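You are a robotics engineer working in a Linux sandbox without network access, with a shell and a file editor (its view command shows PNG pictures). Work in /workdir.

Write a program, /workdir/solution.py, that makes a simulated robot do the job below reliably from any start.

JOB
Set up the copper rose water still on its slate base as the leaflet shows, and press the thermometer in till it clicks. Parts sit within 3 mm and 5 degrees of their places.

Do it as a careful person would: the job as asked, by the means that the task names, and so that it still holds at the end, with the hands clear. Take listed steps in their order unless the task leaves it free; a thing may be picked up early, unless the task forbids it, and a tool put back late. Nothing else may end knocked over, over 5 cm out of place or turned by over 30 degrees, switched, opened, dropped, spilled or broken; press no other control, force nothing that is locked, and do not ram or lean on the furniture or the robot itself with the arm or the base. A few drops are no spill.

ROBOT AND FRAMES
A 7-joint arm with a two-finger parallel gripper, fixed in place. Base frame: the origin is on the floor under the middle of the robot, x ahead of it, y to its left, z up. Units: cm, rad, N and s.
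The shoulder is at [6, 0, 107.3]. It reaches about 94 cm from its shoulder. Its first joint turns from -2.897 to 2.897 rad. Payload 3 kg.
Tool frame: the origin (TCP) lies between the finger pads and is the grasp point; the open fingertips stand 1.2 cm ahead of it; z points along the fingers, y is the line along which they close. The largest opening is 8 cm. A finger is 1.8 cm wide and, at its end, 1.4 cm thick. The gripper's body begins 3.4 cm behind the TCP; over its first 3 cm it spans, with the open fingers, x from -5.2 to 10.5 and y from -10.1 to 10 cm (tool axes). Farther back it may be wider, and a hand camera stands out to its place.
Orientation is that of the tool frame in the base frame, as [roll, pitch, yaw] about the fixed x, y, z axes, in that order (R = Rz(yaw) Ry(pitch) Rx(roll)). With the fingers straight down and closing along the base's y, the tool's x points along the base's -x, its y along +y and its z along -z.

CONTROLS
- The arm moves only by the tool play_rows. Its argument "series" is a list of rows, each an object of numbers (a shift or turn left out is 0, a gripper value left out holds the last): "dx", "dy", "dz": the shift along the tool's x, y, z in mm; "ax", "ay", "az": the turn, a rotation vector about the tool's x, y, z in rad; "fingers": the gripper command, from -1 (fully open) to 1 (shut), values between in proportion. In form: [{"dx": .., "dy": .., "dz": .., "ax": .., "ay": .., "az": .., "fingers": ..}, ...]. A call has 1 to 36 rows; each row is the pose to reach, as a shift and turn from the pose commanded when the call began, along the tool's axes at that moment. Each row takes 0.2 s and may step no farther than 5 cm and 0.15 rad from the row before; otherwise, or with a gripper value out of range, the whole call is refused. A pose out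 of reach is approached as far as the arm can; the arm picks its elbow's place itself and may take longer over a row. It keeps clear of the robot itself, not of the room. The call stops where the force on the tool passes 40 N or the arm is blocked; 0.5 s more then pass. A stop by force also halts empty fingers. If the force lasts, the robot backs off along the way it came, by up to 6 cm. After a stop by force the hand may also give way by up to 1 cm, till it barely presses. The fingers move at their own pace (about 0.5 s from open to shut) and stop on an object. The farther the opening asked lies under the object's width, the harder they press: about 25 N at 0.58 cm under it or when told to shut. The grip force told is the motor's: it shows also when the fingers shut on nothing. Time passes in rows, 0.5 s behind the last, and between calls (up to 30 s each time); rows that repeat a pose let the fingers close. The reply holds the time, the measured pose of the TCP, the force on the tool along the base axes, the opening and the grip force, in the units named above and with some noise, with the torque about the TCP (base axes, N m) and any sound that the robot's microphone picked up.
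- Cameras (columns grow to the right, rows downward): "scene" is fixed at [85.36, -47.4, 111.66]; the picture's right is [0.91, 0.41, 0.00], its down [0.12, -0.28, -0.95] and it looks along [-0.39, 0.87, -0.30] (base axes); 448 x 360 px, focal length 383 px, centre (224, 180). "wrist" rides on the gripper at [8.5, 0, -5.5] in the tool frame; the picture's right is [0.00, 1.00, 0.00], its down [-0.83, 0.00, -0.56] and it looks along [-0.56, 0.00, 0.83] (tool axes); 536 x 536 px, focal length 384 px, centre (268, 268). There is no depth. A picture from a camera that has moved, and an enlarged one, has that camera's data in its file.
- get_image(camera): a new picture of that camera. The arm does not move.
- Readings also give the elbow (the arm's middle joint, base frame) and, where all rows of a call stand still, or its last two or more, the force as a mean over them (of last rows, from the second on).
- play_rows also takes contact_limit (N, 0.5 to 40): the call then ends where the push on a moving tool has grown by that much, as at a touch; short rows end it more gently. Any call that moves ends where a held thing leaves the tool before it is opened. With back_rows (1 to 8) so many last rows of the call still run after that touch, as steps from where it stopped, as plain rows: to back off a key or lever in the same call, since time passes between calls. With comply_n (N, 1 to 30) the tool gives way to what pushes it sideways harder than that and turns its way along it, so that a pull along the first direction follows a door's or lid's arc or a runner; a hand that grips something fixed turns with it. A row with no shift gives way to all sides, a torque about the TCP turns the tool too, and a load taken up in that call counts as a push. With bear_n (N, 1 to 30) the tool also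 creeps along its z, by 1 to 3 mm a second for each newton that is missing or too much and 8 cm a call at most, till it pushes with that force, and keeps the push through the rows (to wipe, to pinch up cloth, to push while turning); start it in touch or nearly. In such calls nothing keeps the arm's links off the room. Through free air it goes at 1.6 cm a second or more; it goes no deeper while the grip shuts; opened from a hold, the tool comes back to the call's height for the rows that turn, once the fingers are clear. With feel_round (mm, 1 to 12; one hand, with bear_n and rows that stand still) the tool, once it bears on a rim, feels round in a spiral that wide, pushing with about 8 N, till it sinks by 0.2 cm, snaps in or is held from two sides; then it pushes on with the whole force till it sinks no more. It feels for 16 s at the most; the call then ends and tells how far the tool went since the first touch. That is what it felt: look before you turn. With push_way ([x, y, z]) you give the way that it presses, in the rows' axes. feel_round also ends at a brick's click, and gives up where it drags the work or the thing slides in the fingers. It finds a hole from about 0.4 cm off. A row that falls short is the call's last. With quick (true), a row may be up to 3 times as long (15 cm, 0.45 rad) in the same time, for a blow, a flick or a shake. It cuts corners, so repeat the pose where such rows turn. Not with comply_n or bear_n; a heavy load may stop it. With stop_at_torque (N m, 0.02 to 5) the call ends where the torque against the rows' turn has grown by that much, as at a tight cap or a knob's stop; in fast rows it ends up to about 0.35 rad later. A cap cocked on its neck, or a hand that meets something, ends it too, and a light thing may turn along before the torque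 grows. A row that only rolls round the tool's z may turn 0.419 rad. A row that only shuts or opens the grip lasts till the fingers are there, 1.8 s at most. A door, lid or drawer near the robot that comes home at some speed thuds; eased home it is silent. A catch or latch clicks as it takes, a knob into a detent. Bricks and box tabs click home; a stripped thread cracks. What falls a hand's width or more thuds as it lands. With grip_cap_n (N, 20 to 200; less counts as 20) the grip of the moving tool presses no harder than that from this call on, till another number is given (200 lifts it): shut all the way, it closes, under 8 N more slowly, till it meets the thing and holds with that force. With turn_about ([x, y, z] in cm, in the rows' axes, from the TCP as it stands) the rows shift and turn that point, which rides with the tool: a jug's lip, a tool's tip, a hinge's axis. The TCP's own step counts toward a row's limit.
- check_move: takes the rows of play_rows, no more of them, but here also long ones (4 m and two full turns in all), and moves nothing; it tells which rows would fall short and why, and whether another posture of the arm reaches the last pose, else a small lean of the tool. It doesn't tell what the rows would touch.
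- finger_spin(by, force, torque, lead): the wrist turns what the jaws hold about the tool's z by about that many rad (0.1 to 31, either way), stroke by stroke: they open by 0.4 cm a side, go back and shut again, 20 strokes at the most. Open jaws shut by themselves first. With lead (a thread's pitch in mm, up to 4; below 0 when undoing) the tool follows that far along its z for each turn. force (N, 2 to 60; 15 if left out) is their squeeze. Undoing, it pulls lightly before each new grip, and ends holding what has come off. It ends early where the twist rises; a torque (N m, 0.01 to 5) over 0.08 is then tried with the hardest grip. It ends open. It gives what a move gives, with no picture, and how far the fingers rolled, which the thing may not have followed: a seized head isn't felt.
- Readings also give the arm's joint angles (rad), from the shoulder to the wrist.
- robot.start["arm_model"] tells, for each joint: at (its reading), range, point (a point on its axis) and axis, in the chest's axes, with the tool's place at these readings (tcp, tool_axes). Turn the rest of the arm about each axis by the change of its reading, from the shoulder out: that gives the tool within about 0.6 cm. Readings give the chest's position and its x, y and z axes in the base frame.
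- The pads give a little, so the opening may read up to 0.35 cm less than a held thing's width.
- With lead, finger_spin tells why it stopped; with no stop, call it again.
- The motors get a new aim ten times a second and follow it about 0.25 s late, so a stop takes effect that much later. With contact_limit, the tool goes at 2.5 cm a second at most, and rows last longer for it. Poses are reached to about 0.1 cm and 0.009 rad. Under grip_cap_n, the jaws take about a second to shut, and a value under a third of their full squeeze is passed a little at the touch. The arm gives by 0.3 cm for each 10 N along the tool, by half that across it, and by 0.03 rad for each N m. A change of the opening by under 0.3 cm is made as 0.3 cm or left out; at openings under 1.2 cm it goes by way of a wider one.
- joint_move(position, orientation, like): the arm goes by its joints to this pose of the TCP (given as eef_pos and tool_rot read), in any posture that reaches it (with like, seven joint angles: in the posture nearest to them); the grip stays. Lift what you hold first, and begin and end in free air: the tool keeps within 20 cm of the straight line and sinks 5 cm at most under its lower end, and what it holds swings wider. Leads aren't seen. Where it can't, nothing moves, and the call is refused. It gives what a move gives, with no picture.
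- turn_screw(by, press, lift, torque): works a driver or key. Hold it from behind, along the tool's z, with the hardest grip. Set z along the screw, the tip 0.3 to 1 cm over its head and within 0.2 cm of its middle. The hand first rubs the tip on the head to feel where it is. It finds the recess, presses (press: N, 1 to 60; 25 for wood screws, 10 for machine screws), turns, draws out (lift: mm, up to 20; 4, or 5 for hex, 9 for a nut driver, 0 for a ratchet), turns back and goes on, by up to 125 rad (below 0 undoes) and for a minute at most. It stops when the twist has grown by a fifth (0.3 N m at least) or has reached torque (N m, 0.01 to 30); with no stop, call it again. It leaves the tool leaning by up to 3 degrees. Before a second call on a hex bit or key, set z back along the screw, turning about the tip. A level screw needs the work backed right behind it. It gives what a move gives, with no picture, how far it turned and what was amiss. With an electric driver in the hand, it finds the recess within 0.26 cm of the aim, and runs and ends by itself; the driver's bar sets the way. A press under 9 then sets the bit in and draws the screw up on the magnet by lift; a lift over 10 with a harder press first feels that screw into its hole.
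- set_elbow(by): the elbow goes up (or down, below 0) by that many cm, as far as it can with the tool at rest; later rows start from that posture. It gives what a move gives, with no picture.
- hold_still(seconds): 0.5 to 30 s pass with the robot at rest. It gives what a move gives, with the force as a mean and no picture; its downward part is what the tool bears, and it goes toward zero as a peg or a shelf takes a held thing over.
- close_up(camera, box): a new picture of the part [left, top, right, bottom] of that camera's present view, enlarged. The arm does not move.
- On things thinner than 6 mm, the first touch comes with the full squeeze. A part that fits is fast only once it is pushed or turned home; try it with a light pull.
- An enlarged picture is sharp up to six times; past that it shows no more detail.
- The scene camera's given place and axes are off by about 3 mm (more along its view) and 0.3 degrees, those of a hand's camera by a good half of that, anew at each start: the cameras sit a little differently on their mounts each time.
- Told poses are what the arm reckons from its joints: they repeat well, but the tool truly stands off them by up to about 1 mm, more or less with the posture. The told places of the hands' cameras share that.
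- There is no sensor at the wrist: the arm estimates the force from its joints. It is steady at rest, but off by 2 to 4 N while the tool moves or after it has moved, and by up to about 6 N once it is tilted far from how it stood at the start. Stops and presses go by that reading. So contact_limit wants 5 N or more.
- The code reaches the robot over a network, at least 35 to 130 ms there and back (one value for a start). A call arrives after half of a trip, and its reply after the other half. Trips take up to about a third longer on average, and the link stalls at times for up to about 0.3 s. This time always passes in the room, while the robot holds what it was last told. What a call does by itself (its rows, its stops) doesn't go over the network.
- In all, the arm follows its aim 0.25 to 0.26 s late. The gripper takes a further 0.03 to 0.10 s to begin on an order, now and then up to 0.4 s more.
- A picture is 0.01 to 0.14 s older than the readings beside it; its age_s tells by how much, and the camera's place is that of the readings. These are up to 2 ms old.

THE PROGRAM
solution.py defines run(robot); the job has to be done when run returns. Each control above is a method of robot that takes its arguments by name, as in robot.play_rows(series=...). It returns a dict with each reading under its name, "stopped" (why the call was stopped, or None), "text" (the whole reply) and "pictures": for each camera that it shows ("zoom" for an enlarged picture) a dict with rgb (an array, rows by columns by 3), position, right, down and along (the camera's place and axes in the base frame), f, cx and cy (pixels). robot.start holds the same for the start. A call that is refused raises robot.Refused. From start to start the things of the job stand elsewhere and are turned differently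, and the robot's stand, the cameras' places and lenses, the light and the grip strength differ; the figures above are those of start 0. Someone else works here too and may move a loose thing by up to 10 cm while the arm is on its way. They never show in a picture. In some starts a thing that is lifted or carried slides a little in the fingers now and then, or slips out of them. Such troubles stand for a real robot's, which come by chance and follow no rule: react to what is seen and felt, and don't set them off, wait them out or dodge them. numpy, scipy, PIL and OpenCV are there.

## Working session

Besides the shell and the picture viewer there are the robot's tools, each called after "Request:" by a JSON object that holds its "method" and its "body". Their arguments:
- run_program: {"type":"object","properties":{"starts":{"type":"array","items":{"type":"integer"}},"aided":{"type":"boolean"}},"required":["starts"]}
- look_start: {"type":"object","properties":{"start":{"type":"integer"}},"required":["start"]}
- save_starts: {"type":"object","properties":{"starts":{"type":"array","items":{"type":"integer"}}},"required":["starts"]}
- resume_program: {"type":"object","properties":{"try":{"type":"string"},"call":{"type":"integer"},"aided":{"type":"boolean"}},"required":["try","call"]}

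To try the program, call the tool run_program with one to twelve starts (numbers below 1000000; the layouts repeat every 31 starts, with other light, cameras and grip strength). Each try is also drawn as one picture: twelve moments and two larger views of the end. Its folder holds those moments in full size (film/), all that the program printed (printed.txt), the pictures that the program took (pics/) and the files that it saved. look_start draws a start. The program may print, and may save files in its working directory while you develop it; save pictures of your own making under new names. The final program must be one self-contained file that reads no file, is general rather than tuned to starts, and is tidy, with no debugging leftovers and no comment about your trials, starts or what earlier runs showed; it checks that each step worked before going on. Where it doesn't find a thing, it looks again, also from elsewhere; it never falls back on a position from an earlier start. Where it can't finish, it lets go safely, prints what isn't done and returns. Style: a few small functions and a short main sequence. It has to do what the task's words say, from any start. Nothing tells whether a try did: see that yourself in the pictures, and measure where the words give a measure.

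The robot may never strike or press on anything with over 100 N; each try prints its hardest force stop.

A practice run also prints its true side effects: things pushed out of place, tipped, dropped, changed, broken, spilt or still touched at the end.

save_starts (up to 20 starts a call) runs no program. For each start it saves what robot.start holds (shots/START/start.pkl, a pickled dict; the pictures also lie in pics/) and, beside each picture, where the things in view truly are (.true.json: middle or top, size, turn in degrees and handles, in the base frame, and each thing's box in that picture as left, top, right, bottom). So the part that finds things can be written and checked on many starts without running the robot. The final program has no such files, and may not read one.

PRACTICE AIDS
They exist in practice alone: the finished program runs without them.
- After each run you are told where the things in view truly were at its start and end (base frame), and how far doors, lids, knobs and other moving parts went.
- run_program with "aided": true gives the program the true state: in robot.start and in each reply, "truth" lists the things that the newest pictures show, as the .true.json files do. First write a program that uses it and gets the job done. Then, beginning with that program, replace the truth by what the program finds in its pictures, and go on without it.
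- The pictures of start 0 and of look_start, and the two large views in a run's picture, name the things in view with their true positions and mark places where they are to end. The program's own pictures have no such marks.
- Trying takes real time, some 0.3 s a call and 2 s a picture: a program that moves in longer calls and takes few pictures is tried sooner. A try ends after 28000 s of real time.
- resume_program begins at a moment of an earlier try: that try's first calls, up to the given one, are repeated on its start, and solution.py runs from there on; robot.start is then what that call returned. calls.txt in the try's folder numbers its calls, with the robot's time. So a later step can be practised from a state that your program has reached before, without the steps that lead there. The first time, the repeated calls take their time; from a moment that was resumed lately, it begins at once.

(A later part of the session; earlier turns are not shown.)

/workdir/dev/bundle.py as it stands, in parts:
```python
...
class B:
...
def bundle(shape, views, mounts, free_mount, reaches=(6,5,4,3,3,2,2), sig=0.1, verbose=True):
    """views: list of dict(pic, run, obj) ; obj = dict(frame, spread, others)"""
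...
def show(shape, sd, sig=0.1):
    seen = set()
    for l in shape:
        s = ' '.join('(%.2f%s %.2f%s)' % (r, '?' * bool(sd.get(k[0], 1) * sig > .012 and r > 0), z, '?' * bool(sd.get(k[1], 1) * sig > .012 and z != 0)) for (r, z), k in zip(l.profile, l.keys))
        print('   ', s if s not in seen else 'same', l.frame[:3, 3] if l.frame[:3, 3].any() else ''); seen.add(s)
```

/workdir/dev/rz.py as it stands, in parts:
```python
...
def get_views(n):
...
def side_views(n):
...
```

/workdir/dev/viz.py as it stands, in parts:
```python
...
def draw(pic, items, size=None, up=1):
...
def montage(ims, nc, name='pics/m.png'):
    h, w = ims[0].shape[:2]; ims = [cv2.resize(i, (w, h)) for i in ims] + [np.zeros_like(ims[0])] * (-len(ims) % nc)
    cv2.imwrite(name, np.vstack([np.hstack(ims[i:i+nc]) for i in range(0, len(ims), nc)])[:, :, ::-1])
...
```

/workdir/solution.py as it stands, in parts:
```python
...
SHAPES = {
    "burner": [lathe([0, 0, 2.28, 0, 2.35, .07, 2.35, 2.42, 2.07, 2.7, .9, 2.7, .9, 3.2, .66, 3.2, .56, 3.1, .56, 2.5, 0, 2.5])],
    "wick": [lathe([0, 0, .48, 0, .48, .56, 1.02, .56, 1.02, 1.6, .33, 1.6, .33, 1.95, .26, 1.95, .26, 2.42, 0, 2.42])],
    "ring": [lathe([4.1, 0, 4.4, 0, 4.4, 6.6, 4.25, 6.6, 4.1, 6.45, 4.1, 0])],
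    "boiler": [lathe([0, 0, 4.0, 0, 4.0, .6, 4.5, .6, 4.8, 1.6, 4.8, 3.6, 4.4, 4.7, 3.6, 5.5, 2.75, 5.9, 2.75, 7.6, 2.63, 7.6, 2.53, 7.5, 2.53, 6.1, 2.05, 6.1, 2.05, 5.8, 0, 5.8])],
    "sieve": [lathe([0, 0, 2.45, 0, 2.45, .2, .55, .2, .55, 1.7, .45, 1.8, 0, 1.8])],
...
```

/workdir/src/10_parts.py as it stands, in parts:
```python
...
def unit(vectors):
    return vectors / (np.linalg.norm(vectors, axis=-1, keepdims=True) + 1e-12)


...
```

View /workdir/pics/m.png

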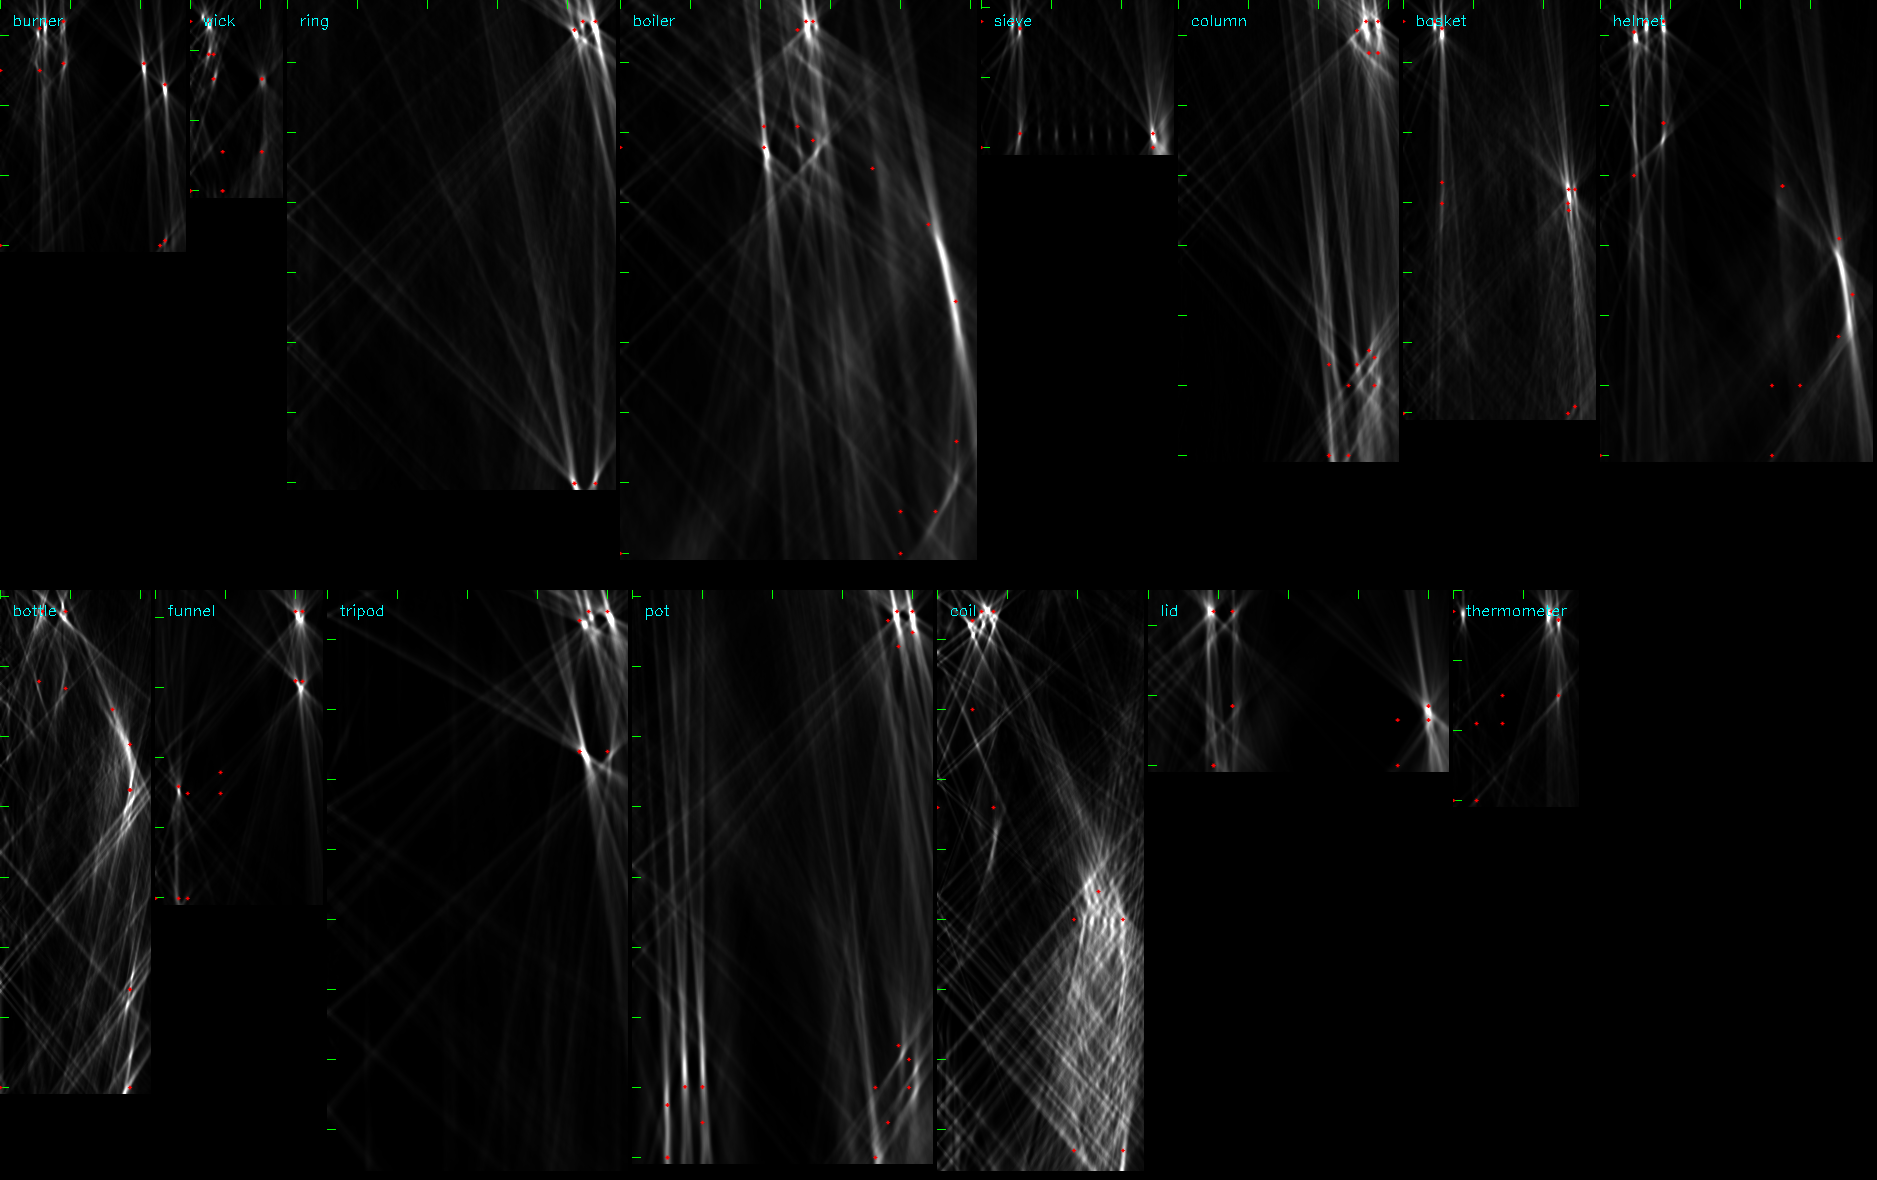

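```bash
cd /workdir; cat src/30_arm.py; for f in dev/bundle.py dev/rz.py dev/viz.py dev/load.py dev/log.py dev/e5.py; do echo "#### $f"; cat $f; done
```

```text
# ---------------------------------------------------------------------------------------- the arm

SHOULDER = np.array([6.0, 0.0, 107.3])
UPPER_ARM, FOREARM, FOREARM_KINK, WRIST_BACK, WRIST_ASIDE = 32.66, 39.28, 0.212, 20.7, 8.8
CAMERA = pose((8.5, 0, -5.5), (0, -0.5978, 0)) @ pose(turn=(0, 0, np.pi / 2))
UP = np.array([0.0, 0.0, 1.0])


def tool_pose(at, heading, tilt=0.0):
    """Fingers down, the camera looking along heading; tilt swings the fingertips that way."""
    return pose(at, (0, 0, heading)) @ pose(turn=(0, np.pi - tilt, 0))


def bearing(point):
    return np.arctan2(point[1] - SHOULDER[1], point[0] - SHOULDER[0])


def polar(tool):
    """The tool's bearing, distance and height, its roll against that bearing, and the turn left over."""
    heading, side = np.arctan2(-tool[0, 1], tool[1, 1]), bearing(tool[:3, 3])
    roll = (heading - side + 2.36) % (2 * np.pi) - 2.36
    rest = turn_of(inv(tool_pose((0, 0, 0), heading)) @ tool)
    return np.r_[side, np.hypot(*(tool[:2, 3] - SHOULDER[:2])), tool[2, 3], roll, rest]


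def from_polar(numbers):
    side, distance, height, roll = numbers[:4]
    at = (SHOULDER[0] + distance * np.cos(side), SHOULDER[1] + distance * np.sin(side), height)
    return tool_pose(at, side + roll) @ pose(turn=numbers[4:])


def between(start, end, stride=3.5, turn=0.12):
    """Poses from start to end that swing round the shoulder and roll the way the wrist allows."""
    a, b = polar(start), polar(end)
    gap = np.abs(b - a)
    length = np.linalg.norm([gap[0] * max(a[1], b[1]), gap[1], gap[2]])
    angle = np.hypot(b[0] + b[3] - a[0] - a[3], np.linalg.norm(gap[4:]))
    count = int(max(length / stride, angle / turn)) + 1
    return [from_polar(a + (b - a) * k / count) for k in range(1, count + 1)]


def arm_balls(tool):
    """Balls (x, y, z, radius) round the wrist and forearm with the elbow up; None if out of reach."""
    ahead = tool[:3, 2]
    flange = tool[:3, 3] - WRIST_BACK * ahead
    axle = across = unit(np.cross(UP, flange - SHOULDER))
    for _ in range(6):
        outward = unit(np.cross(ahead, axle))
        wrist = flange - WRIST_ASIDE * outward
        span, line = np.linalg.norm(wrist - SHOULDER), unit(wrist - SHOULDER)
        across = unit(np.cross(UP, line))
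        dip = FOREARM_KINK + np.arccos(np.clip((FOREARM ** 2 + span ** 2 - UPPER_ARM ** 2) / (2 * FOREARM * span), -1, 1))
        forearm = np.cos(dip) * line - np.sin(dip) * np.cross(line, across)
        wanted = np.cross(forearm, ahead)
        axle = unit(axle + 2 * wanted * np.sign(wanted @ across))
    bend = np.arctan2(forearm @ outward, forearm @ ahead)
    roll = np.arctan2(np.cross(axle, tool[:3, 1]) @ ahead, axle @ tool[:3, 1])
    if not (23 < span < 71.3 and bend > -0.4 and axle @ across > 0.6 and abs(axle @ forearm) < 0.15 and not 1.85 < roll < 2.85):
        return None
    balls = [(flange + 7 * ahead, 5.5), (flange, 5.5), (wrist, 5.5), (wrist + 7.5 * axle, 5.5),
             (wrist - 10 * forearm + 8 * axle, 4.5), (wrist - 20 * forearm + 4 * axle, 6), (wrist - 29 * forearm, 6.5)]
    return np.array([[*centre, radius] for centre, radius in balls])


def grid(*axes):
    return np.stack(np.meshgrid(*axes), -1).reshape(-1, len(axes))


HAND_BALLS = np.vstack([grid([-1.2, 0, 1.2], np.linspace(-9.2, 9.2, 15), [-4.4], [1.4]),
                        grid([-1.6, 1.6], np.linspace(-9.0, 9.0, 9), [-7, -10, -13], [1.9]),
                        grid([-4.2], [-0.8, 0.8], [-5.2, -7.2], [1.5]),
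                        [[9.1, 0, -6.6, 2.5], [6.5, 0, -8, 1.2], [4.5, 0, -9, 1.2]]])
FINGER_BALLS = np.vstack([grid([-0.55, 0, 0.55], [0.35, 1.05], [0.85, 0.3, -0.3], [0.4]),
                          grid([-0.6, 0, 0.6], [1.35], [-1.2], [0.55]),
                          grid([-0.55, 0.55], [1.9], [-2.0, -2.9], [0.8])])


def hand_balls(opening):
    finger = FINGER_BALLS + [0, opening / 2, 0, 0]
    return np.vstack([HAND_BALLS, finger, finger * [1, -1, 1, 1]])


def carried(frame, balls):
    return np.c_[apply(frame, balls[:, :3]), balls[:, 3]]


def clearance(balls, posts):
    """The least gap between balls and posts: upright tubes (x, y, inner radius, outer radius, top)."""
    if not len(posts):
        return np.inf
    distance = np.hypot(balls[:, :1] - posts[:, 0], balls[:, 1:2] - posts[:, 1])
    aside, above = np.maximum(distance - posts[:, 3], posts[:, 2] - distance), balls[:, 2:3] - posts[:, 4]
    gaps = np.hypot(np.maximum(aside, 0), np.maximum(above, 0)) + np.minimum(np.maximum(aside, above), 0)
    return (gaps - balls[:, 3:]).min()


class Hand:
    """The robot's moves and pictures, in terms of poses."""

    def __init__(self, robot):
        self.robot, self.mount, self.sounds = robot, np.eye(4), ""
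        self.note(robot.start)

    def note(self, reply):
        self.tool = pose(reply["eef_pos"], Rotation.from_euler("xyz", reply["tool_rot"]).as_rotvec())
        self.opening, self.reply = reply["grip_width"], reply
        return reply

    def rows(self, poses):
        steps = [inv(self.tool) @ p for p in poses]
        return [dict(zip(("dx", "dy", "dz", "ax", "ay", "az"), map(float, [*(10 * s[:3, 3]), *turn_of(s)]))) for s in steps]

    def follow(self, poses, opening=None, **options):
        """Goes through the poses. Returns whether nothing stopped it."""
        while poses:
            count = next((k for k, p in enumerate(poses[:36]) if np.linalg.norm(turn_of(inv(self.tool) @ p)) > 2.6), 36)
            rows, poses = self.rows(poses[:count]), poses[count:]
            if opening is not None:
                rows = [dict(row, fingers=float(np.clip(1 - opening / 4, -1, 1))) for row in rows]
            if self.note(self.robot.play_rows(series=rows, **options))["stopped"]:
                return False
        return True

    def go(self, goal, stride=3.5, opening=None, **options):
        return self.follow(between(self.tool, goal, stride) + [goal], opening, **options)

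    def look(self, around=None):
        """A picture at rest, enlarged to the points around if they are given."""
        if around is None:
            data = self.robot.get_image(camera="wrist")["pictures"]["wrist"]
        else:
            lens = self.robot.start["pictures"]["wrist"]
            local, size = apply(inv(self.tool @ CAMERA), around), lens["rgb"].shape[0]
            pixels = np.clip(lens["f"] * local[:, :2] / np.maximum(local[:, 2:], 1) + size / 2, 0, size)
            width = int(np.clip(np.ptp(pixels, axis=0).max(), size / 3, size))
            corner = np.clip((pixels.min(0) + pixels.max(0) - width) / 2, 0, size - width).astype(int).tolist()
            box = corner + [corner[0] + width, corner[1] + width]
            data = self.robot.close_up(camera="wrist", box=box)["pictures"]["zoom"]
        return Picture(data, self.tool, self.opening, self.mount)


#### dev/bundle.py
exec(open('/workdir/dev/load.py').read())
def param_rows(shape, points, change_local):
    """Jacobian wrt tied profile values; returns dict key->column"""
    cols = {}
    best = np.full(len(points), 1e9); info = [None] * len(points)
    for bi, b in enumerate(shape):
        if not b.drawn: continue
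        q = apply(inv(b.frame), points); rz = np.c_[np.hypot(q[:, 0], q[:, 1]), q[:, 2]]
        for k in range(len(b.profile) - 1):
            a, d = b.profile[k], b.profile[k + 1] - b.profile[k]
            s = np.clip((rz - a) @ d / (d @ d), 0, 1); e = np.linalg.norm(a + s[:, None] * d - rz, axis=1)
            for i in np.flatnonzero(e < best - 1e-9): best[i] = e[i]; info[i] = (bi, k, s[i], q[i])
    for i, (bi, k, s, q) in enumerate(info):
        b = shape[bi]; g = change_local[i] @ b.frame[:3, :3]; gr = g[:2] @ unit(q[:2])
        for kk, w in ((k, 1 - s), (k + 1, s)):
            if w < 1e-6: continue
            for key, v in zip(b.keys[kk], (gr, g[2])):
                if key: cols.setdefault(key, np.zeros(len(points)))[i] += w * v
        for key, d in b.fkeys.items(): cols.setdefault(key, np.zeros(len(points)))[i] += change_local[i] @ d
    return cols
class B:
    def __init__(s, l, group=0):
        s.profile, s.frame, s.drawn = l.profile.copy(), l.frame.copy(), l.drawn
        s.keys = [(('r', group, round(r, 3)) if r > 0 else None, ('z', group, round(z, 3)) if z != 0 else None) for r, z in l.profile]; s.fkeys = {}
def bundle(shape, views, mounts, free_mount, reaches=(6,5,4,3,3,2,2), sig=0.1, verbose=True):
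    """views: list of dict(pic, run, obj) ; obj = dict(frame, spread, others)"""
    objs = list({id(v['obj']): v['obj'] for v in views}.values()); total = {}
    for reach in reaches:
        blocks = []
        for v in views:
            p, o = v['pic'], v['obj']; p.camera = p.told @ mounts.get(v['run'], np.eye(4))
            P, N = outline(p, shape, o['frame'], o.get('others', ()))
            if not len(P): continue
            way, w, ch = misfit(p, o['frame'], P, N, reach); X = apply(o['frame'], P)
            cols = {k: c * sig for k, c in param_rows(shape, P, ch @ o['frame'][:3, :3]).items()}
            for j, c in enumerate((leverage(o['frame'], X, ch) * o['spread']).T): cols[('o', id(o), j)] = c
            if free_mount:
                for j, c in enumerate((-leverage(p.camera, X, ch) * MS).T): cols[('m', v['run'], j)] = c
            for j in range(3): cols[('v', id(v), j)] = ch[:, j] * v.get('play', 0.02)
            blocks.append((cols, way, w)); v['rms'] = np.sqrt((w * way ** 2).sum() / w.sum()); v['w'] = w.mean()
        keys = list({k: 0 for c, _, _ in blocks for k in c}); ix = {k: i for i, k in enumerate(keys)}
        A = np.eye(len(keys)); b = -np.array([total.get(k, 0) if k[0] != 'v' else 0 for k in keys], float)
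        for cols, way, w in blocks:
            I = [ix[k] for k in cols]; J = np.array(list(cols.values())).T
            A[np.ix_(I, I)] += 0.5 * (J.T * w) @ J; b[I] += 0.5 * (J.T * w) @ way
        x = dict(zip(keys, np.linalg.solve(A, b))); sd = dict(zip(keys, np.sqrt(np.diag(inv(A)))))
        for k in x: total[k] = total.get(k, 0) + x[k]
        for o in objs: o['frame'] = nudged(o['frame'], np.array([x.get(('o', id(o), j), 0) for j in range(6)]) * o['spread'])
        if free_mount:
            for r in mounts: mounts[r] = nudged(mounts[r], np.array([x.get(('m', r, j), 0) for j in range(6)]) * MS)
        for l in shape:
            for k, ks in enumerate(l.keys):
                for j in (0, 1): l.profile[k, j] += sig * x.get(ks[j], 0)
            for key, d in l.fkeys.items(): l.frame[:3, 3] += sig * x.get(key, 0) * np.array(d)
        for v in views:
            v['off'] = np.array([x.get(('v', id(v), j), 0) for j in range(3)]) * v.get('play', 0.02)
            v['pic'].told = pose(-v['off']) @ v['pic'].told; v['tot'] = v.get('tot', 0) + v['off']
            for j in range(3): total[('v', id(v), j)] = 0
    return sd
MS = np.array([.2, .2, .2, .004, .004, .004])
def show(shape, sd, sig=0.1):
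    seen = set()
    for l in shape:
        s = ' '.join('(%.2f%s %.2f%s)' % (r, '?' * bool(sd.get(k[0], 1) * sig > .012 and r > 0), z, '?' * bool(sd.get(k[1], 1) * sig > .012 and z != 0)) for (r, z), k in zip(l.profile, l.keys))
        print('   ', s if s not in seen else 'same', l.frame[:3, 3] if l.frame[:3, 3].any() else ''); seen.add(s)
#### dev/rz.py
exec(open('/workdir/dev/bundle.py').read())
mounts=pickle.load(open('dev/mounts.pkl','rb'))
Ls={r:load_run(r) for r in mounts}
o5,t5=pickle.load(open('runs/005_start18/out.pkl','rb')); o7=pickle.load(open('runs/007_start18/out.pkl','rb'))
def get_views(n):
    views=[]
    for r,L in Ls.items():
        E=[e for e in L if 'pic' in e and e['tag']==n]; F=truth_of(E[0])[n]
        if n=='coil' and '26' in r: continue
        if F[2,3]<74.05: F[2,3]=74
        pics=[pic(e,mounts[r]) for e in E]
        yaw=.03 if n in('pipe','tripod') else 0
        F,s=fit(pics,SHAPES[n],F,[.15,.15,0,0,0,yaw])
        o=dict(frame=F,spread=np.array([.2,.2,.01 if n not in('wick','pipe') else .04,0,0,yaw]))
        views+=[dict(pic=p,run=r,obj=o,play=.01) for p in pics]
    return views
def side_views(n):
    if n=='boiler': return []
    d=o7[LONG[n]]; out=[]
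    for z,p,R in d['shots']:
        T=np.eye(4); T[:3,:3]=R; T[:3,3]=p
        F=T@pose((0,d['off'],d['gz']),(0,np.pi,0))
        if n=='pipe': F=max((F@pose(turn=(0,0,a))@pose((-.9,0,0)) for a in (0,np.pi)),key=lambda G:fit([mkpic(z,far=True)],SHAPES[n],G,[.7,.7,.7,.03,.03,.03])[1])
        if n=='tripod': F=max((F@pose(turn=(0,0,a)) for a in (0,np.pi)),key=lambda G:fit([mkpic(z,far=True)],SHAPES[n],G,[.7,.7,.7,.03,.03,.03])[1])
        P=mkpic(z,far=True); P.tool=T; P.opening=1
        F,s=fit([P],SHAPES[n],F,[.5,.5,.5,.02,.02,.02 if n in('pipe','tripod') else 0],starts=6)
        out.append(dict(pic=P,run='scene',obj=dict(frame=F,spread=np.array([.3,.3,.3,.01,.01,.01]))))
    return out
if __name__=='__main__':
    tiles=[]
    for n in SHAPES:
        if n=='pipe': continue
        views=get_views(n); h=max(b.profile[:,1].max() for b in SHAPES[n])+.3; w=max(b.profile[:,0].max() for b in SHAPES[n])+.3
        z0=max(0,h-8.2); k=70
        r,z=np.meshgrid(np.arange(0,w,1/k),np.arange(h,z0-.1,-1/k)); acc=0
        for v in views:
            p,F=v['pic'],v['obj']['frame']
            for a in np.linspace(0,2*np.pi,40,endpoint=False):
                u=p.pixels(apply(F,np.dstack([r*np.cos(a),r*np.sin(a),z]))); t=unit(p.pixels(apply(F,np.dstack([r*np.cos(a)-.01*np.sin(a),r*np.sin(a)+.01*np.cos(a),z])))-u)
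                e=sample(p.edges(),u); acc=acc+(e[...,0]*(t[...,1]**2-t[...,0]**2)-e[...,1]*2*t[...,0]*t[...,1]).clip(0)**3
        im=cv2.cvtColor((np.clip(acc/np.percentile(acc,99.9),0,1)**1.5*255).astype(np.uint8),cv2.COLOR_GRAY2RGB)
        for g in np.arange(0,13,1): 
            cv2.line(im,(0,int((h-g)*k)),(8,int((h-g)*k)),(0,255,0)); cv2.line(im,(int(g*k),0),(int(g*k),8),(0,255,0))
        for b in SHAPES[n]:
            if np.abs(b.frame[:3,3]).max()>0: continue
            for rr,zz in b.profile: cv2.circle(im,(int(rr*k*16),int((h-zz)*k*16)),20,(255,0,0),-1,cv2.LINE_AA,4)
        cv2.putText(im,n,(12,25),0,.5,(0,255,255)); T=np.zeros((590,im.shape[1]+4,3),np.uint8); T[:im.shape[0],:im.shape[1]]=im[:590]; tiles.append(T)
    rows=[np.hstack(tiles[:8]),np.hstack(tiles[8:])]; W=max(x.shape[1] for x in rows)
    cv2.imwrite('pics/m.png',np.vstack([np.pad(x,((0,0),(0,W-x.shape[1]),(0,0))) for x in rows])[:,:,::-1]); print('ok')
#### dev/viz.py
import pickle, time, glob, json
np.set_printoptions(precision=3, suppress=True, linewidth=200)
LONG = dict(zip(['burner','wick','ring','boiler','sieve','column','basket','helmet','bottle','funnel','tripod','pot','coil','lid','pipe','thermometer'],
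 ['spirit burner','wick holder','stove ring','copper boiler','sieve plate','copper column','petal basket','copper helmet','rose water bottle','steel funnel','tripod','cooler pot','cooling coil','cooler lid','swan neck pipe','dial thermometer']))
def true_pose(x):
    c = np.array([*x['centre'][:2], x['foot_top_z'][0]]); a = np.radians(x['yaw'])
    F = pose(c, (0, 0, a))
    if x['name'] == 'tripod': F = F @ pose((0, -0.47, 0))
    return F
CAMF = np.eye(4); CAMF[:3] = np.column_stack([[0,1,0],[-0.8266,0,-0.5628],[-0.5628,0,0.8266],[8.5,0,-5.5]])
def mkpic(d, opening=8.0, mount=np.eye(4), far=False):
    p = Picture(d, np.eye(4), opening, mount); p.tool = p.told @ inv(CAMF) if not far else pose((0,0,-500)); p.raw = d['rgb']; return p
def draw(pic, items, size=None, up=1):
    im = np.ascontiguousarray(getattr(pic, 'raw', pic.rgb.astype(np.uint8))).copy()
    if up != 1: im = cv2.resize(im, None, fx=up, fy=up, interpolation=cv2.INTER_CUBIC)
    for it in items:
        shape, F = it[:2]; col = it[2] if len(it) > 2 else (0, 255, 255)
        P, N = outline(pic, shape, F, it[3] if len(it) > 3 else ())
        for u in (pic.pixels(apply(F, P)) + .5) * up - .5:
            cv2.circle(im, (int(u[0]*16), int(u[1]*16)), 16, col, -1, cv2.LINE_AA, 4)
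    return im if size is None else cv2.resize(im, size, interpolation=cv2.INTER_AREA)
def montage(ims, nc, name='pics/m.png'):
    h, w = ims[0].shape[:2]; ims = [cv2.resize(i, (w, h)) for i in ims] + [np.zeros_like(ims[0])] * (-len(ims) % nc)
    cv2.imwrite(name, np.vstack([np.hstack(ims[i:i+nc]) for i in range(0, len(ims), nc)])[:, :, ::-1])
def load_run(d):
    """returns the call log of a run; pic(e) makes the Picture of an entry"""
    L = pickle.load(open(d + '/log.pkl', 'rb'))
    files = sorted((f for f in glob.glob(d + '/pics/*.png') if int(f.split('/')[-1].split('_')[0]) > 0), key=lambda f: int(f.split('/')[-1].split('_')[0]))
    P = [e for e in L if 'pic' in e]
    for e, f in zip(P, files[len(files) - len(P):]): e['file'] = f
    return L
def pic(e, mount=np.eye(4)):
    f = e['file']
    d = dict(e['pic'], rgb=cv2.imread(f)[:, :, ::-1].copy()); st = e['state']
    p = Picture(d, pose(st['eef_pos'], Rotation.from_euler('xyz', st['tool_rot']).as_rotvec()), st['grip_width'], mount); p.raw = d['rgb']
    return p
def truth_of(e): 
    t = {x['name']: x for x in e['truth']}
    return {n: true_pose(t[l]) for n, l in LONG.items() if l in t}
#### dev/load.py
import glob as _g
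for _f in sorted(_g.glob('/workdir/src/*.py')) + ['/workdir/dev/viz.py']:
    exec(compile(open(_f).read(), _f, 'exec'))
#### dev/log.py
import pickle, time, json
np.set_printoptions(precision=2, suppress=True, linewidth=200)
LONG = dict(zip(['burner','wick','ring','boiler','sieve','column','basket','helmet','bottle','funnel','tripod','pot','coil','lid','pipe','thermometer'],
 ['spirit burner','wick holder','stove ring','copper boiler','sieve plate','copper column','petal basket','copper helmet','rose water bottle','steel funnel','tripod','cooler pot','cooling coil','cooler lid','swan neck pipe','dial thermometer']))
def true_pose(x):
    c = np.array([*x['centre'][:2], x['foot_top_z'][0]]); a = np.radians(x['yaw'])
    F = pose(c, (0, 0, a))
    if x['name'] == 'tripod': F = F @ pose((0, -0.47, 0))
    return F
class Tap:
    """dev only: records every call"""
    def __init__(s, robot):
        s._r = robot; s.start = robot.start; s.Refused = robot.Refused; s.log = []; s.tag = ''; s.last = robot.start; s.truth = robot.start.get('truth')
    def __getattr__(s, name):
        f = getattr(s._r, name)
        def call(**kw):
            r = f(**kw)
            if 'eef_pos' in r: s.last = r
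            if r.get('truth'): s.truth = r['truth']
            e = dict(n=len(s.log) + 1, name=name, tag=s.tag, kw={k: v for k, v in kw.items() if k != 'series'}, rows=len(kw.get('series', [])), truth=r.get('truth') if r['pictures'] else None,
                     state={k: v for k, v in s.last.items() if k not in ('pictures', 'truth', 'text', 'arm_model')}, text=r['text'])
            for p in r['pictures'].values(): e['pic'] = {k: v for k, v in p.items() if k != 'rgb'}
            s.log.append(e)
            return r
        return call
    def save(s): pickle.dump(s.log, open('log.pkl', 'wb'))
#### dev/e5.py
def view(target, heading, tilt, dist, off=0.0):
    T = tool_pose((0, 0, 0), heading, tilt); C = T @ CAMERA
    d = C[:3, :3] @ [0, np.sin(off), np.cos(off)]
    T[:3, 3] = target - dist * d - C[:3, 3]
    return T
def run(robot):
    robot = Tap(robot); H = Hand(robot)
    print(np.abs(H.tool @ CAMERA - Picture(robot.start['pictures']['wrist'], H.tool, 8, np.eye(4)).told).max())
    t = {x['name']: x for x in robot.start['truth']}
    P = true_pose(t['swan neck pipe']); P[2, 3] = 74
    c = apply(P, [0, 10, 1.2]); az = bearing(c)
    def go(T, tag, around=None):
        if arm_balls(T) is None: print('unreachable', tag); return
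        hi = lambda X: raised(X, max(0, 99 - X[2, 3]))
        H.follow(between(H.tool, hi(H.tool)) + between(hi(H.tool), hi(T)) + between(hi(T), T) + [T, T])
        err = np.abs((H.tool - T)[:3, 3]).max()
        if err > 0.15: print('short', tag, err, H.reply['text'][:200])
        robot.tag = tag; H.look(around); robot.tag = ''
    for roll, tilt, d, off in [(0, 0, 28, -.1), (-1.57, 0, 28, -.1), (1.57, 0, 28, -.1), (3.1, 0, 28, -.1), (3.1, -.6, 40, -.1), (1.57, -.3, 40, -.1), (0, -.3, 40, -.1), (0, 0.3, 35, 0)]:
        go(view(c, az + roll, tilt, d, off), 'slate')
    for x in (-7.75, 7.75):
        c1 = apply(P, [x, 10, 1.2])
        for roll in (0, 1.57, 3.1):
            go(view(c1, az + roll, 0, 21, -.1), 'slate', c1 + grid([-6, 6], [-6, 6], [0]))
    for n in SHAPES:
        t = {x['name']: x for x in robot.truth}; x = t[LONG[n]]
        c = np.array(x['centre']); az = bearing(c); s = np.array(x['size']) / 2 + .7
        if n == 'pipe': s[1] = s[0]
        box = c + grid([-s[0], s[0]], [-s[1], s[1]], [-s[2], s[2]])
        for roll, tilt, off in ((0, 0.3, -.1), (1.6, 0, -.3), (3.1, -0.35, -.3), (-1.5, 0.0, 0.1)):
            d = 20
            while view(c, az + roll, tilt, d, off)[2, 3] < 92: d += 1
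            go(view(c, az + roll, tilt, d, off), n, box)
    r = robot.check_move(series=H.rows([tool_pose((95, 0, 80), 0), tool_pose((28, 0, 78), 0), tool_pose((50, 0, 90), 0)])); print({k: v for k, v in r.items() if k != 'truth'})
    robot.save()
```

```bash
cd /workdir; ls; ls runs; ls start0 start0/pics; python3 -c "
import json;print(json.dumps(json.load(open('shots/0/pics/000_scene.true.json')))[:1500])" 2>/dev/null || ls shots/0 shots/0/pics
```

```text
dev
pics
runs
shots
solution.py
src
start0
002_start1
004_start18
005_start18
006_start18
007_start18
008_start23
008_start26
start0:
pics

start0/pics:
000_scene.json
000_scene.png
000_wrist.json
000_wrist.png
{"time_s": 0.0, "things": [{"name": "spirit burner", "centre": [29.3, 47.2, 75.6], "size": [4.7, 4.7, 3.2], "yaw": -3.0, "tilt": 0, "foot_top_z": [74.0, 77.2], "box": [174, 177, 190, 191]}, {"name": "wick holder", "centre": [36.6, 34.5, 77.7], "size": [2.1, 2.1, 2.4], "yaw": -45.0, "tilt": 0, "foot_top_z": [76.4, 78.9], "box": [178, 189, 185, 197]}, {"name": "stove ring", "centre": [27.1, 62.8, 77.3], "size": [8.8, 8.8, 6.6], "yaw": 157.0, "tilt": 0, "foot_top_z": [74.0, 80.6], "box": [186, 152, 213, 177]}, {"name": "copper boiler", "centre": [36.5, 71.8, 77.8], "size": [9.6, 9.6, 7.6], "yaw": 40.0, "tilt": 0, "foot_top_z": [74.0, 81.6], "box": [222, 147, 250, 174]}, {"name": "sieve plate", "centre": [21.4, 53.2, 74.9], "size": [4.9, 4.9, 1.8], "yaw": 13.0, "tilt": 0, "foot_top_z": [74.0, 75.8], "box": [162, 174, 178, 182]}, {"name": "copper column", "centre": [16.6, 72.2, 77.1], "size": [5.7, 5.7, 6.2], "yaw": 5.0, "tilt": 0, "foot_top_z": [74.0, 80.2], "box": [178, 145, 194, 165]}, {"name": "petal basket", "centre": [10.4, 60.3, 76.8], "size": [4.9, 4.9, 5.6], "yaw": 139.0, "tilt": 0, "foot_top_z": [74.0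, 79.6], "box": [146, 154, 161, 172]}, {"name": "copper helmet", "centre": [55.4, 57.2, 77.1], "size": [7.2, 7.2, 6.2], "yaw": -148.0, "tilt": 0, "foot_top_z": [74.0, 80.2], "box": [264, 170, 288, 193]}, {"name": "rose water bottle", "centre": [69.4, 16.5, 77.4], "size": [3.7, 3.7, 6.8], "yaw": 107.0, "tilt": 0, "foot_top_z": [74.0, 80.8], "box": [275, 231, 296, 270]}, {"nam
```

View /workdir/start0/pics/000_scene.png

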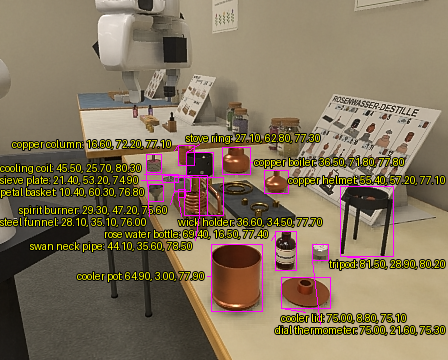

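```bash
cd /workdir; cat > dev/ref.py <<'EOF'
import sys
src=open('/workdir/dev/rz.py').read().split("if __name__")[0]; exec(src)
names=sys.argv[1:] or list(SHAPES)
tiles=[]
for n in names:
    t=time.time()
    views=get_views(n); sv=side_views(n)
    shape=[B(l,0) for l in SHAPES[n]]
    if n=='tripod':
        for l in shape[1:]: l.keys=B(SHAPES[n][1],1).keys; l.fkeys={('f','R'):unit(l.frame[:3,3])}
    if n=='pipe':
        shape=[B(l,i) for i,l in enumerate(SHAPES[n])]
        shape[0].fkeys={('f','L'):np.array([-1.,0,0])}; shape[1].fkeys={('f','L'):np.array([1.,0,0])}; shape[2].fkeys={('f','H'):np.array([0,0,1.])}
    sd=bundle(shape,views+sv,dict(mounts),False,reaches=(5,4,3,3,2,2))
    print(n,len(views),len(sv),'rms',np.round([v.get('rms',0) for v in views+sv],2),'%.1fs'%(time.time()-t)); show(shape,sd)
    for v in [views[0],views[-2]]+sv[:1]:
        p,F=v['pic'],v['obj']['frame']
        tiles.append(draw(p,[(shape,F)],size=(470,470)))
    if not sv: tiles.append(tiles[-1]*0)
pickle.dump(tiles,open('/tmp/tiles.pkl','wb'))
montage(tiles[:12],3); print('ok')
EOF
python3 dev/ref.py
```

```text
burner 7 2 rms [0.31 0.24 0.31 0.32 0.27 0.33 0.33 0.4  0.4 ] 1.0s
    (0.00 0.00) (2.27 0.00) (2.35 0.11?) (2.35 2.28) (2.05 2.59) (0.90 2.59) (0.90 3.19) (0.64 3.19) (0.53 3.08) (0.53 2.60?) (0.00 2.60?) 
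wick 4 2 rms [0.5  0.46 0.47 0.49 0.35 0.73] 0.5s
    (0.00 0.00) (0.45 0.00) (0.45 0.55) (1.03 0.55) (1.03 1.58?) (0.35 1.58?) (0.35 1.96?) (0.27 1.96?) (0.27 2.36?) (0.00 2.36?) 
ring 8 2 rms [0.4  0.26 0.27 0.37 0.39 0.29 0.21 0.36 0.45 0.4 ] 1.2s
    (4.11 0.00) (4.38 0.00) (4.38 6.55) (4.21 6.55) (4.11 6.45) (4.11 0.00) 
boiler 8 0 rms [0.53 0.55 0.49 0.56 0.55 0.55 0.52 0.55] 1.0s
    (0.00 0.00) (4.00? 0.00) (4.00? 0.74?) (4.65? 0.74?) (4.80 1.53?) (4.76 3.56?) (4.48? 4.55?) (3.59? 5.49?) (2.77 5.70?) (2.77 7.57) (2.67 7.57) (2.54 7.36?) (2.54 6.18?) (2.06 6.18?) (2.06 5.77?) (0.00 5.77?) 
sieve 5 2 rms [0.39 0.35 0.43 0.38 0.36 0.51 0.41] 0.5s
    (0.00 0.00) (2.45 0.00) (2.45 0.19) (0.55 0.19) (0.55 1.67?) (0.45 1.77?) (0.00 1.77?) 
column 8 2 rms [0.36 0.5  0.35 0.4  0.38 0.3  0.31 0.37 0.43 0.41] 1.3s
    (2.21 0.00) (2.44 0.00) (2.44 1.00) (2.84 1.00) (2.84 1.40) (2.74 1.50) (2.74 5.71) (2.84 5.71) (2.84 6.19) (2.67 6.19) (2.55 6.06) (2.55 1.41) (2.21 1.41) (2.21 0.00) 
basket 8 2 rms [0.31 0.26 0.27 0.31 0.31 0.31 0.24 0.3  0.53 0.3 ] 1.1s
    (0.00 0.00) (2.28 0.00) (2.44 0.14) (2.44 3.19) (2.36 3.19) (2.36 3.19) 
    (2.28 3.00?) (0.55 3.00?) 
    (0.55 3.27?) (0.55 5.48) (0.45 5.58) (0.00 5.58) 
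helmet 8 2 rms [0.36 0.28 0.45 0.33 0.4  0.3  0.41 0.36 0.59 0.68] 1.0s
    (0.00 0.00) (2.42 0.00) (2.42 1.00) (2.85 1.00) (3.33? 1.58?) (3.58 2.15) (3.33 3.02?) (2.50? 3.73?) (0.90 4.61) (0.90 6.19) (0.66 6.19) (0.50 6.04) (0.50 4.13?) 
bottle 4 2 rms [0.6  0.67 0.61 0.71 0.46 0.6 ] 0.7s
    (0.00 0.00) (1.86 0.00) (1.86 1.36) 
    (1.86 1.36) (1.86 4.16) 
    (1.86 4.16) (1.86 4.69?) (1.60 5.27?) (0.90 5.60?) (0.90 6.70) (0.60 6.70) (0.50 5.78?) 
funnel 6 2 rms [0.24 0.34 0.44 0.28 0.26 0.37 0.42 0.44] 0.8s
    (0.00 0.00) (0.46 0.00) (0.46 1.48) (0.95 1.48) (0.95 1.79) (2.10 3.07) (2.10 4.07) (2.03 4.07) (2.03 3.11) (0.33 1.58?) (0.33 0.00) 
tripod 8 2 rms [0.36 0.24 0.25 0.29 0.32 0.27 0.26 0.37 0.33 0.26] 2.4s
    (3.68 10.32) (4.05 10.32) (4.05 12.29) (3.78 12.29) (3.68 12.19) (3.68 10.32) 
    (0.00 0.00) (0.39 0.00) (0.39 11.89) (0.30 12.00) (0.00 12.00) [0.   4.56 0.  ]
    same [-3.949 -2.28   0.   ]
    same [ 3.949 -2.28   0.   ]
pot 8 2 rms [0.37 0.3  0.22 0.37 0.32 0.34 0.27 0.4  0.34 0.3 ] 1.4s
    (0.50 0.00) (3.45 0.00) (3.45 1.01) (4.04 1.01) (4.04 1.31?) (3.85 1.60?) (3.85 7.41?) (4.00 7.65?) (4.00 7.69) (3.78 7.69) (3.77 7.68?) (3.77 0.49?) (1.01 0.49?) (1.01 1.25?) (0.75 1.25?) (0.50 0.87?) (0.50 0.00) 
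coil 2 2 rms [0.47 0.57 0.55 0.56] 0.6s
    (0.00 0.00) (0.44 0.00) (0.44 2.32?) (1.04 2.32?) (1.04 2.68?) (0.00 2.68?) 
    (2.25 3.26?) (2.63 3.71?) (2.63 6.96?) (2.25 7.36?) (1.96 6.96?) (1.96 3.71?) (2.25 3.26?) 
    (0.00 8.55?) (0.80 8.55?) (0.80 11.33?) (0.65 11.33?) (0.50 11.18?) (0.50 10.06?) 
lid 8 2 rms [0.31 0.32 0.31 0.37 0.32 0.51 0.35 0.37 0.5  0.25] 1.1s
    (0.89 0.00) (3.57 0.00) (3.57 0.60) (3.99 0.60) (3.99 0.79) (1.25 0.79) (1.25 2.20) (0.89 2.20) (0.89 0.00) 
pipe 4 2 rms [0.39 0.39 0.42 0.42 0.4  0.41] 1.4s
    (0.00 2.09?) (0.44? 2.09?) (0.44? 3.23?) (0.82 3.23?) (0.82 3.73?) (0.49 3.73?) (0.49 4.52?) [-7.77  0.    0.  ]
    (0.00 0.00) (0.43? 0.00) (0.43? 1.18?) (0.84? 1.18?) (0.84? 1.67?) (0.47 1.67?) (0.47 4.57?) [7.77 0.   0.  ]
    (0.47 -6.40?) (0.47 6.38?) [0.    0.    5.825]
    (0.00 5.23?) (0.78 5.23?) (0.78 7.65?) (0.50 7.65?) (0.42? 7.50?) (0.42? 6.41?) 
thermometer 6 2 rms [0.32 0.26 0.34 0.39 0.24 0.43 0.47 0.45] 0.6s
    (0.00 0.00) (0.34 0.00) (0.34 1.08) (0.69 1.08) (0.69 1.48) (1.50 1.48) (1.50 2.56) (1.35 2.69) (0.00 2.69) 
ok
```

```bash
cd /workdir; python3 -c "
exec(open('dev/load.py').read())
t=pickle.load(open('/tmp/tiles.pkl','rb'))
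N=list(SHAPES)
sel=[N.index(n) for n in ('boiler','helmet','bottle','pot','coil','pipe')]
montage([t[3*i+j] for i in sel for j in (0,2)]+[],4); print('ok')"
```

```text
ok
```

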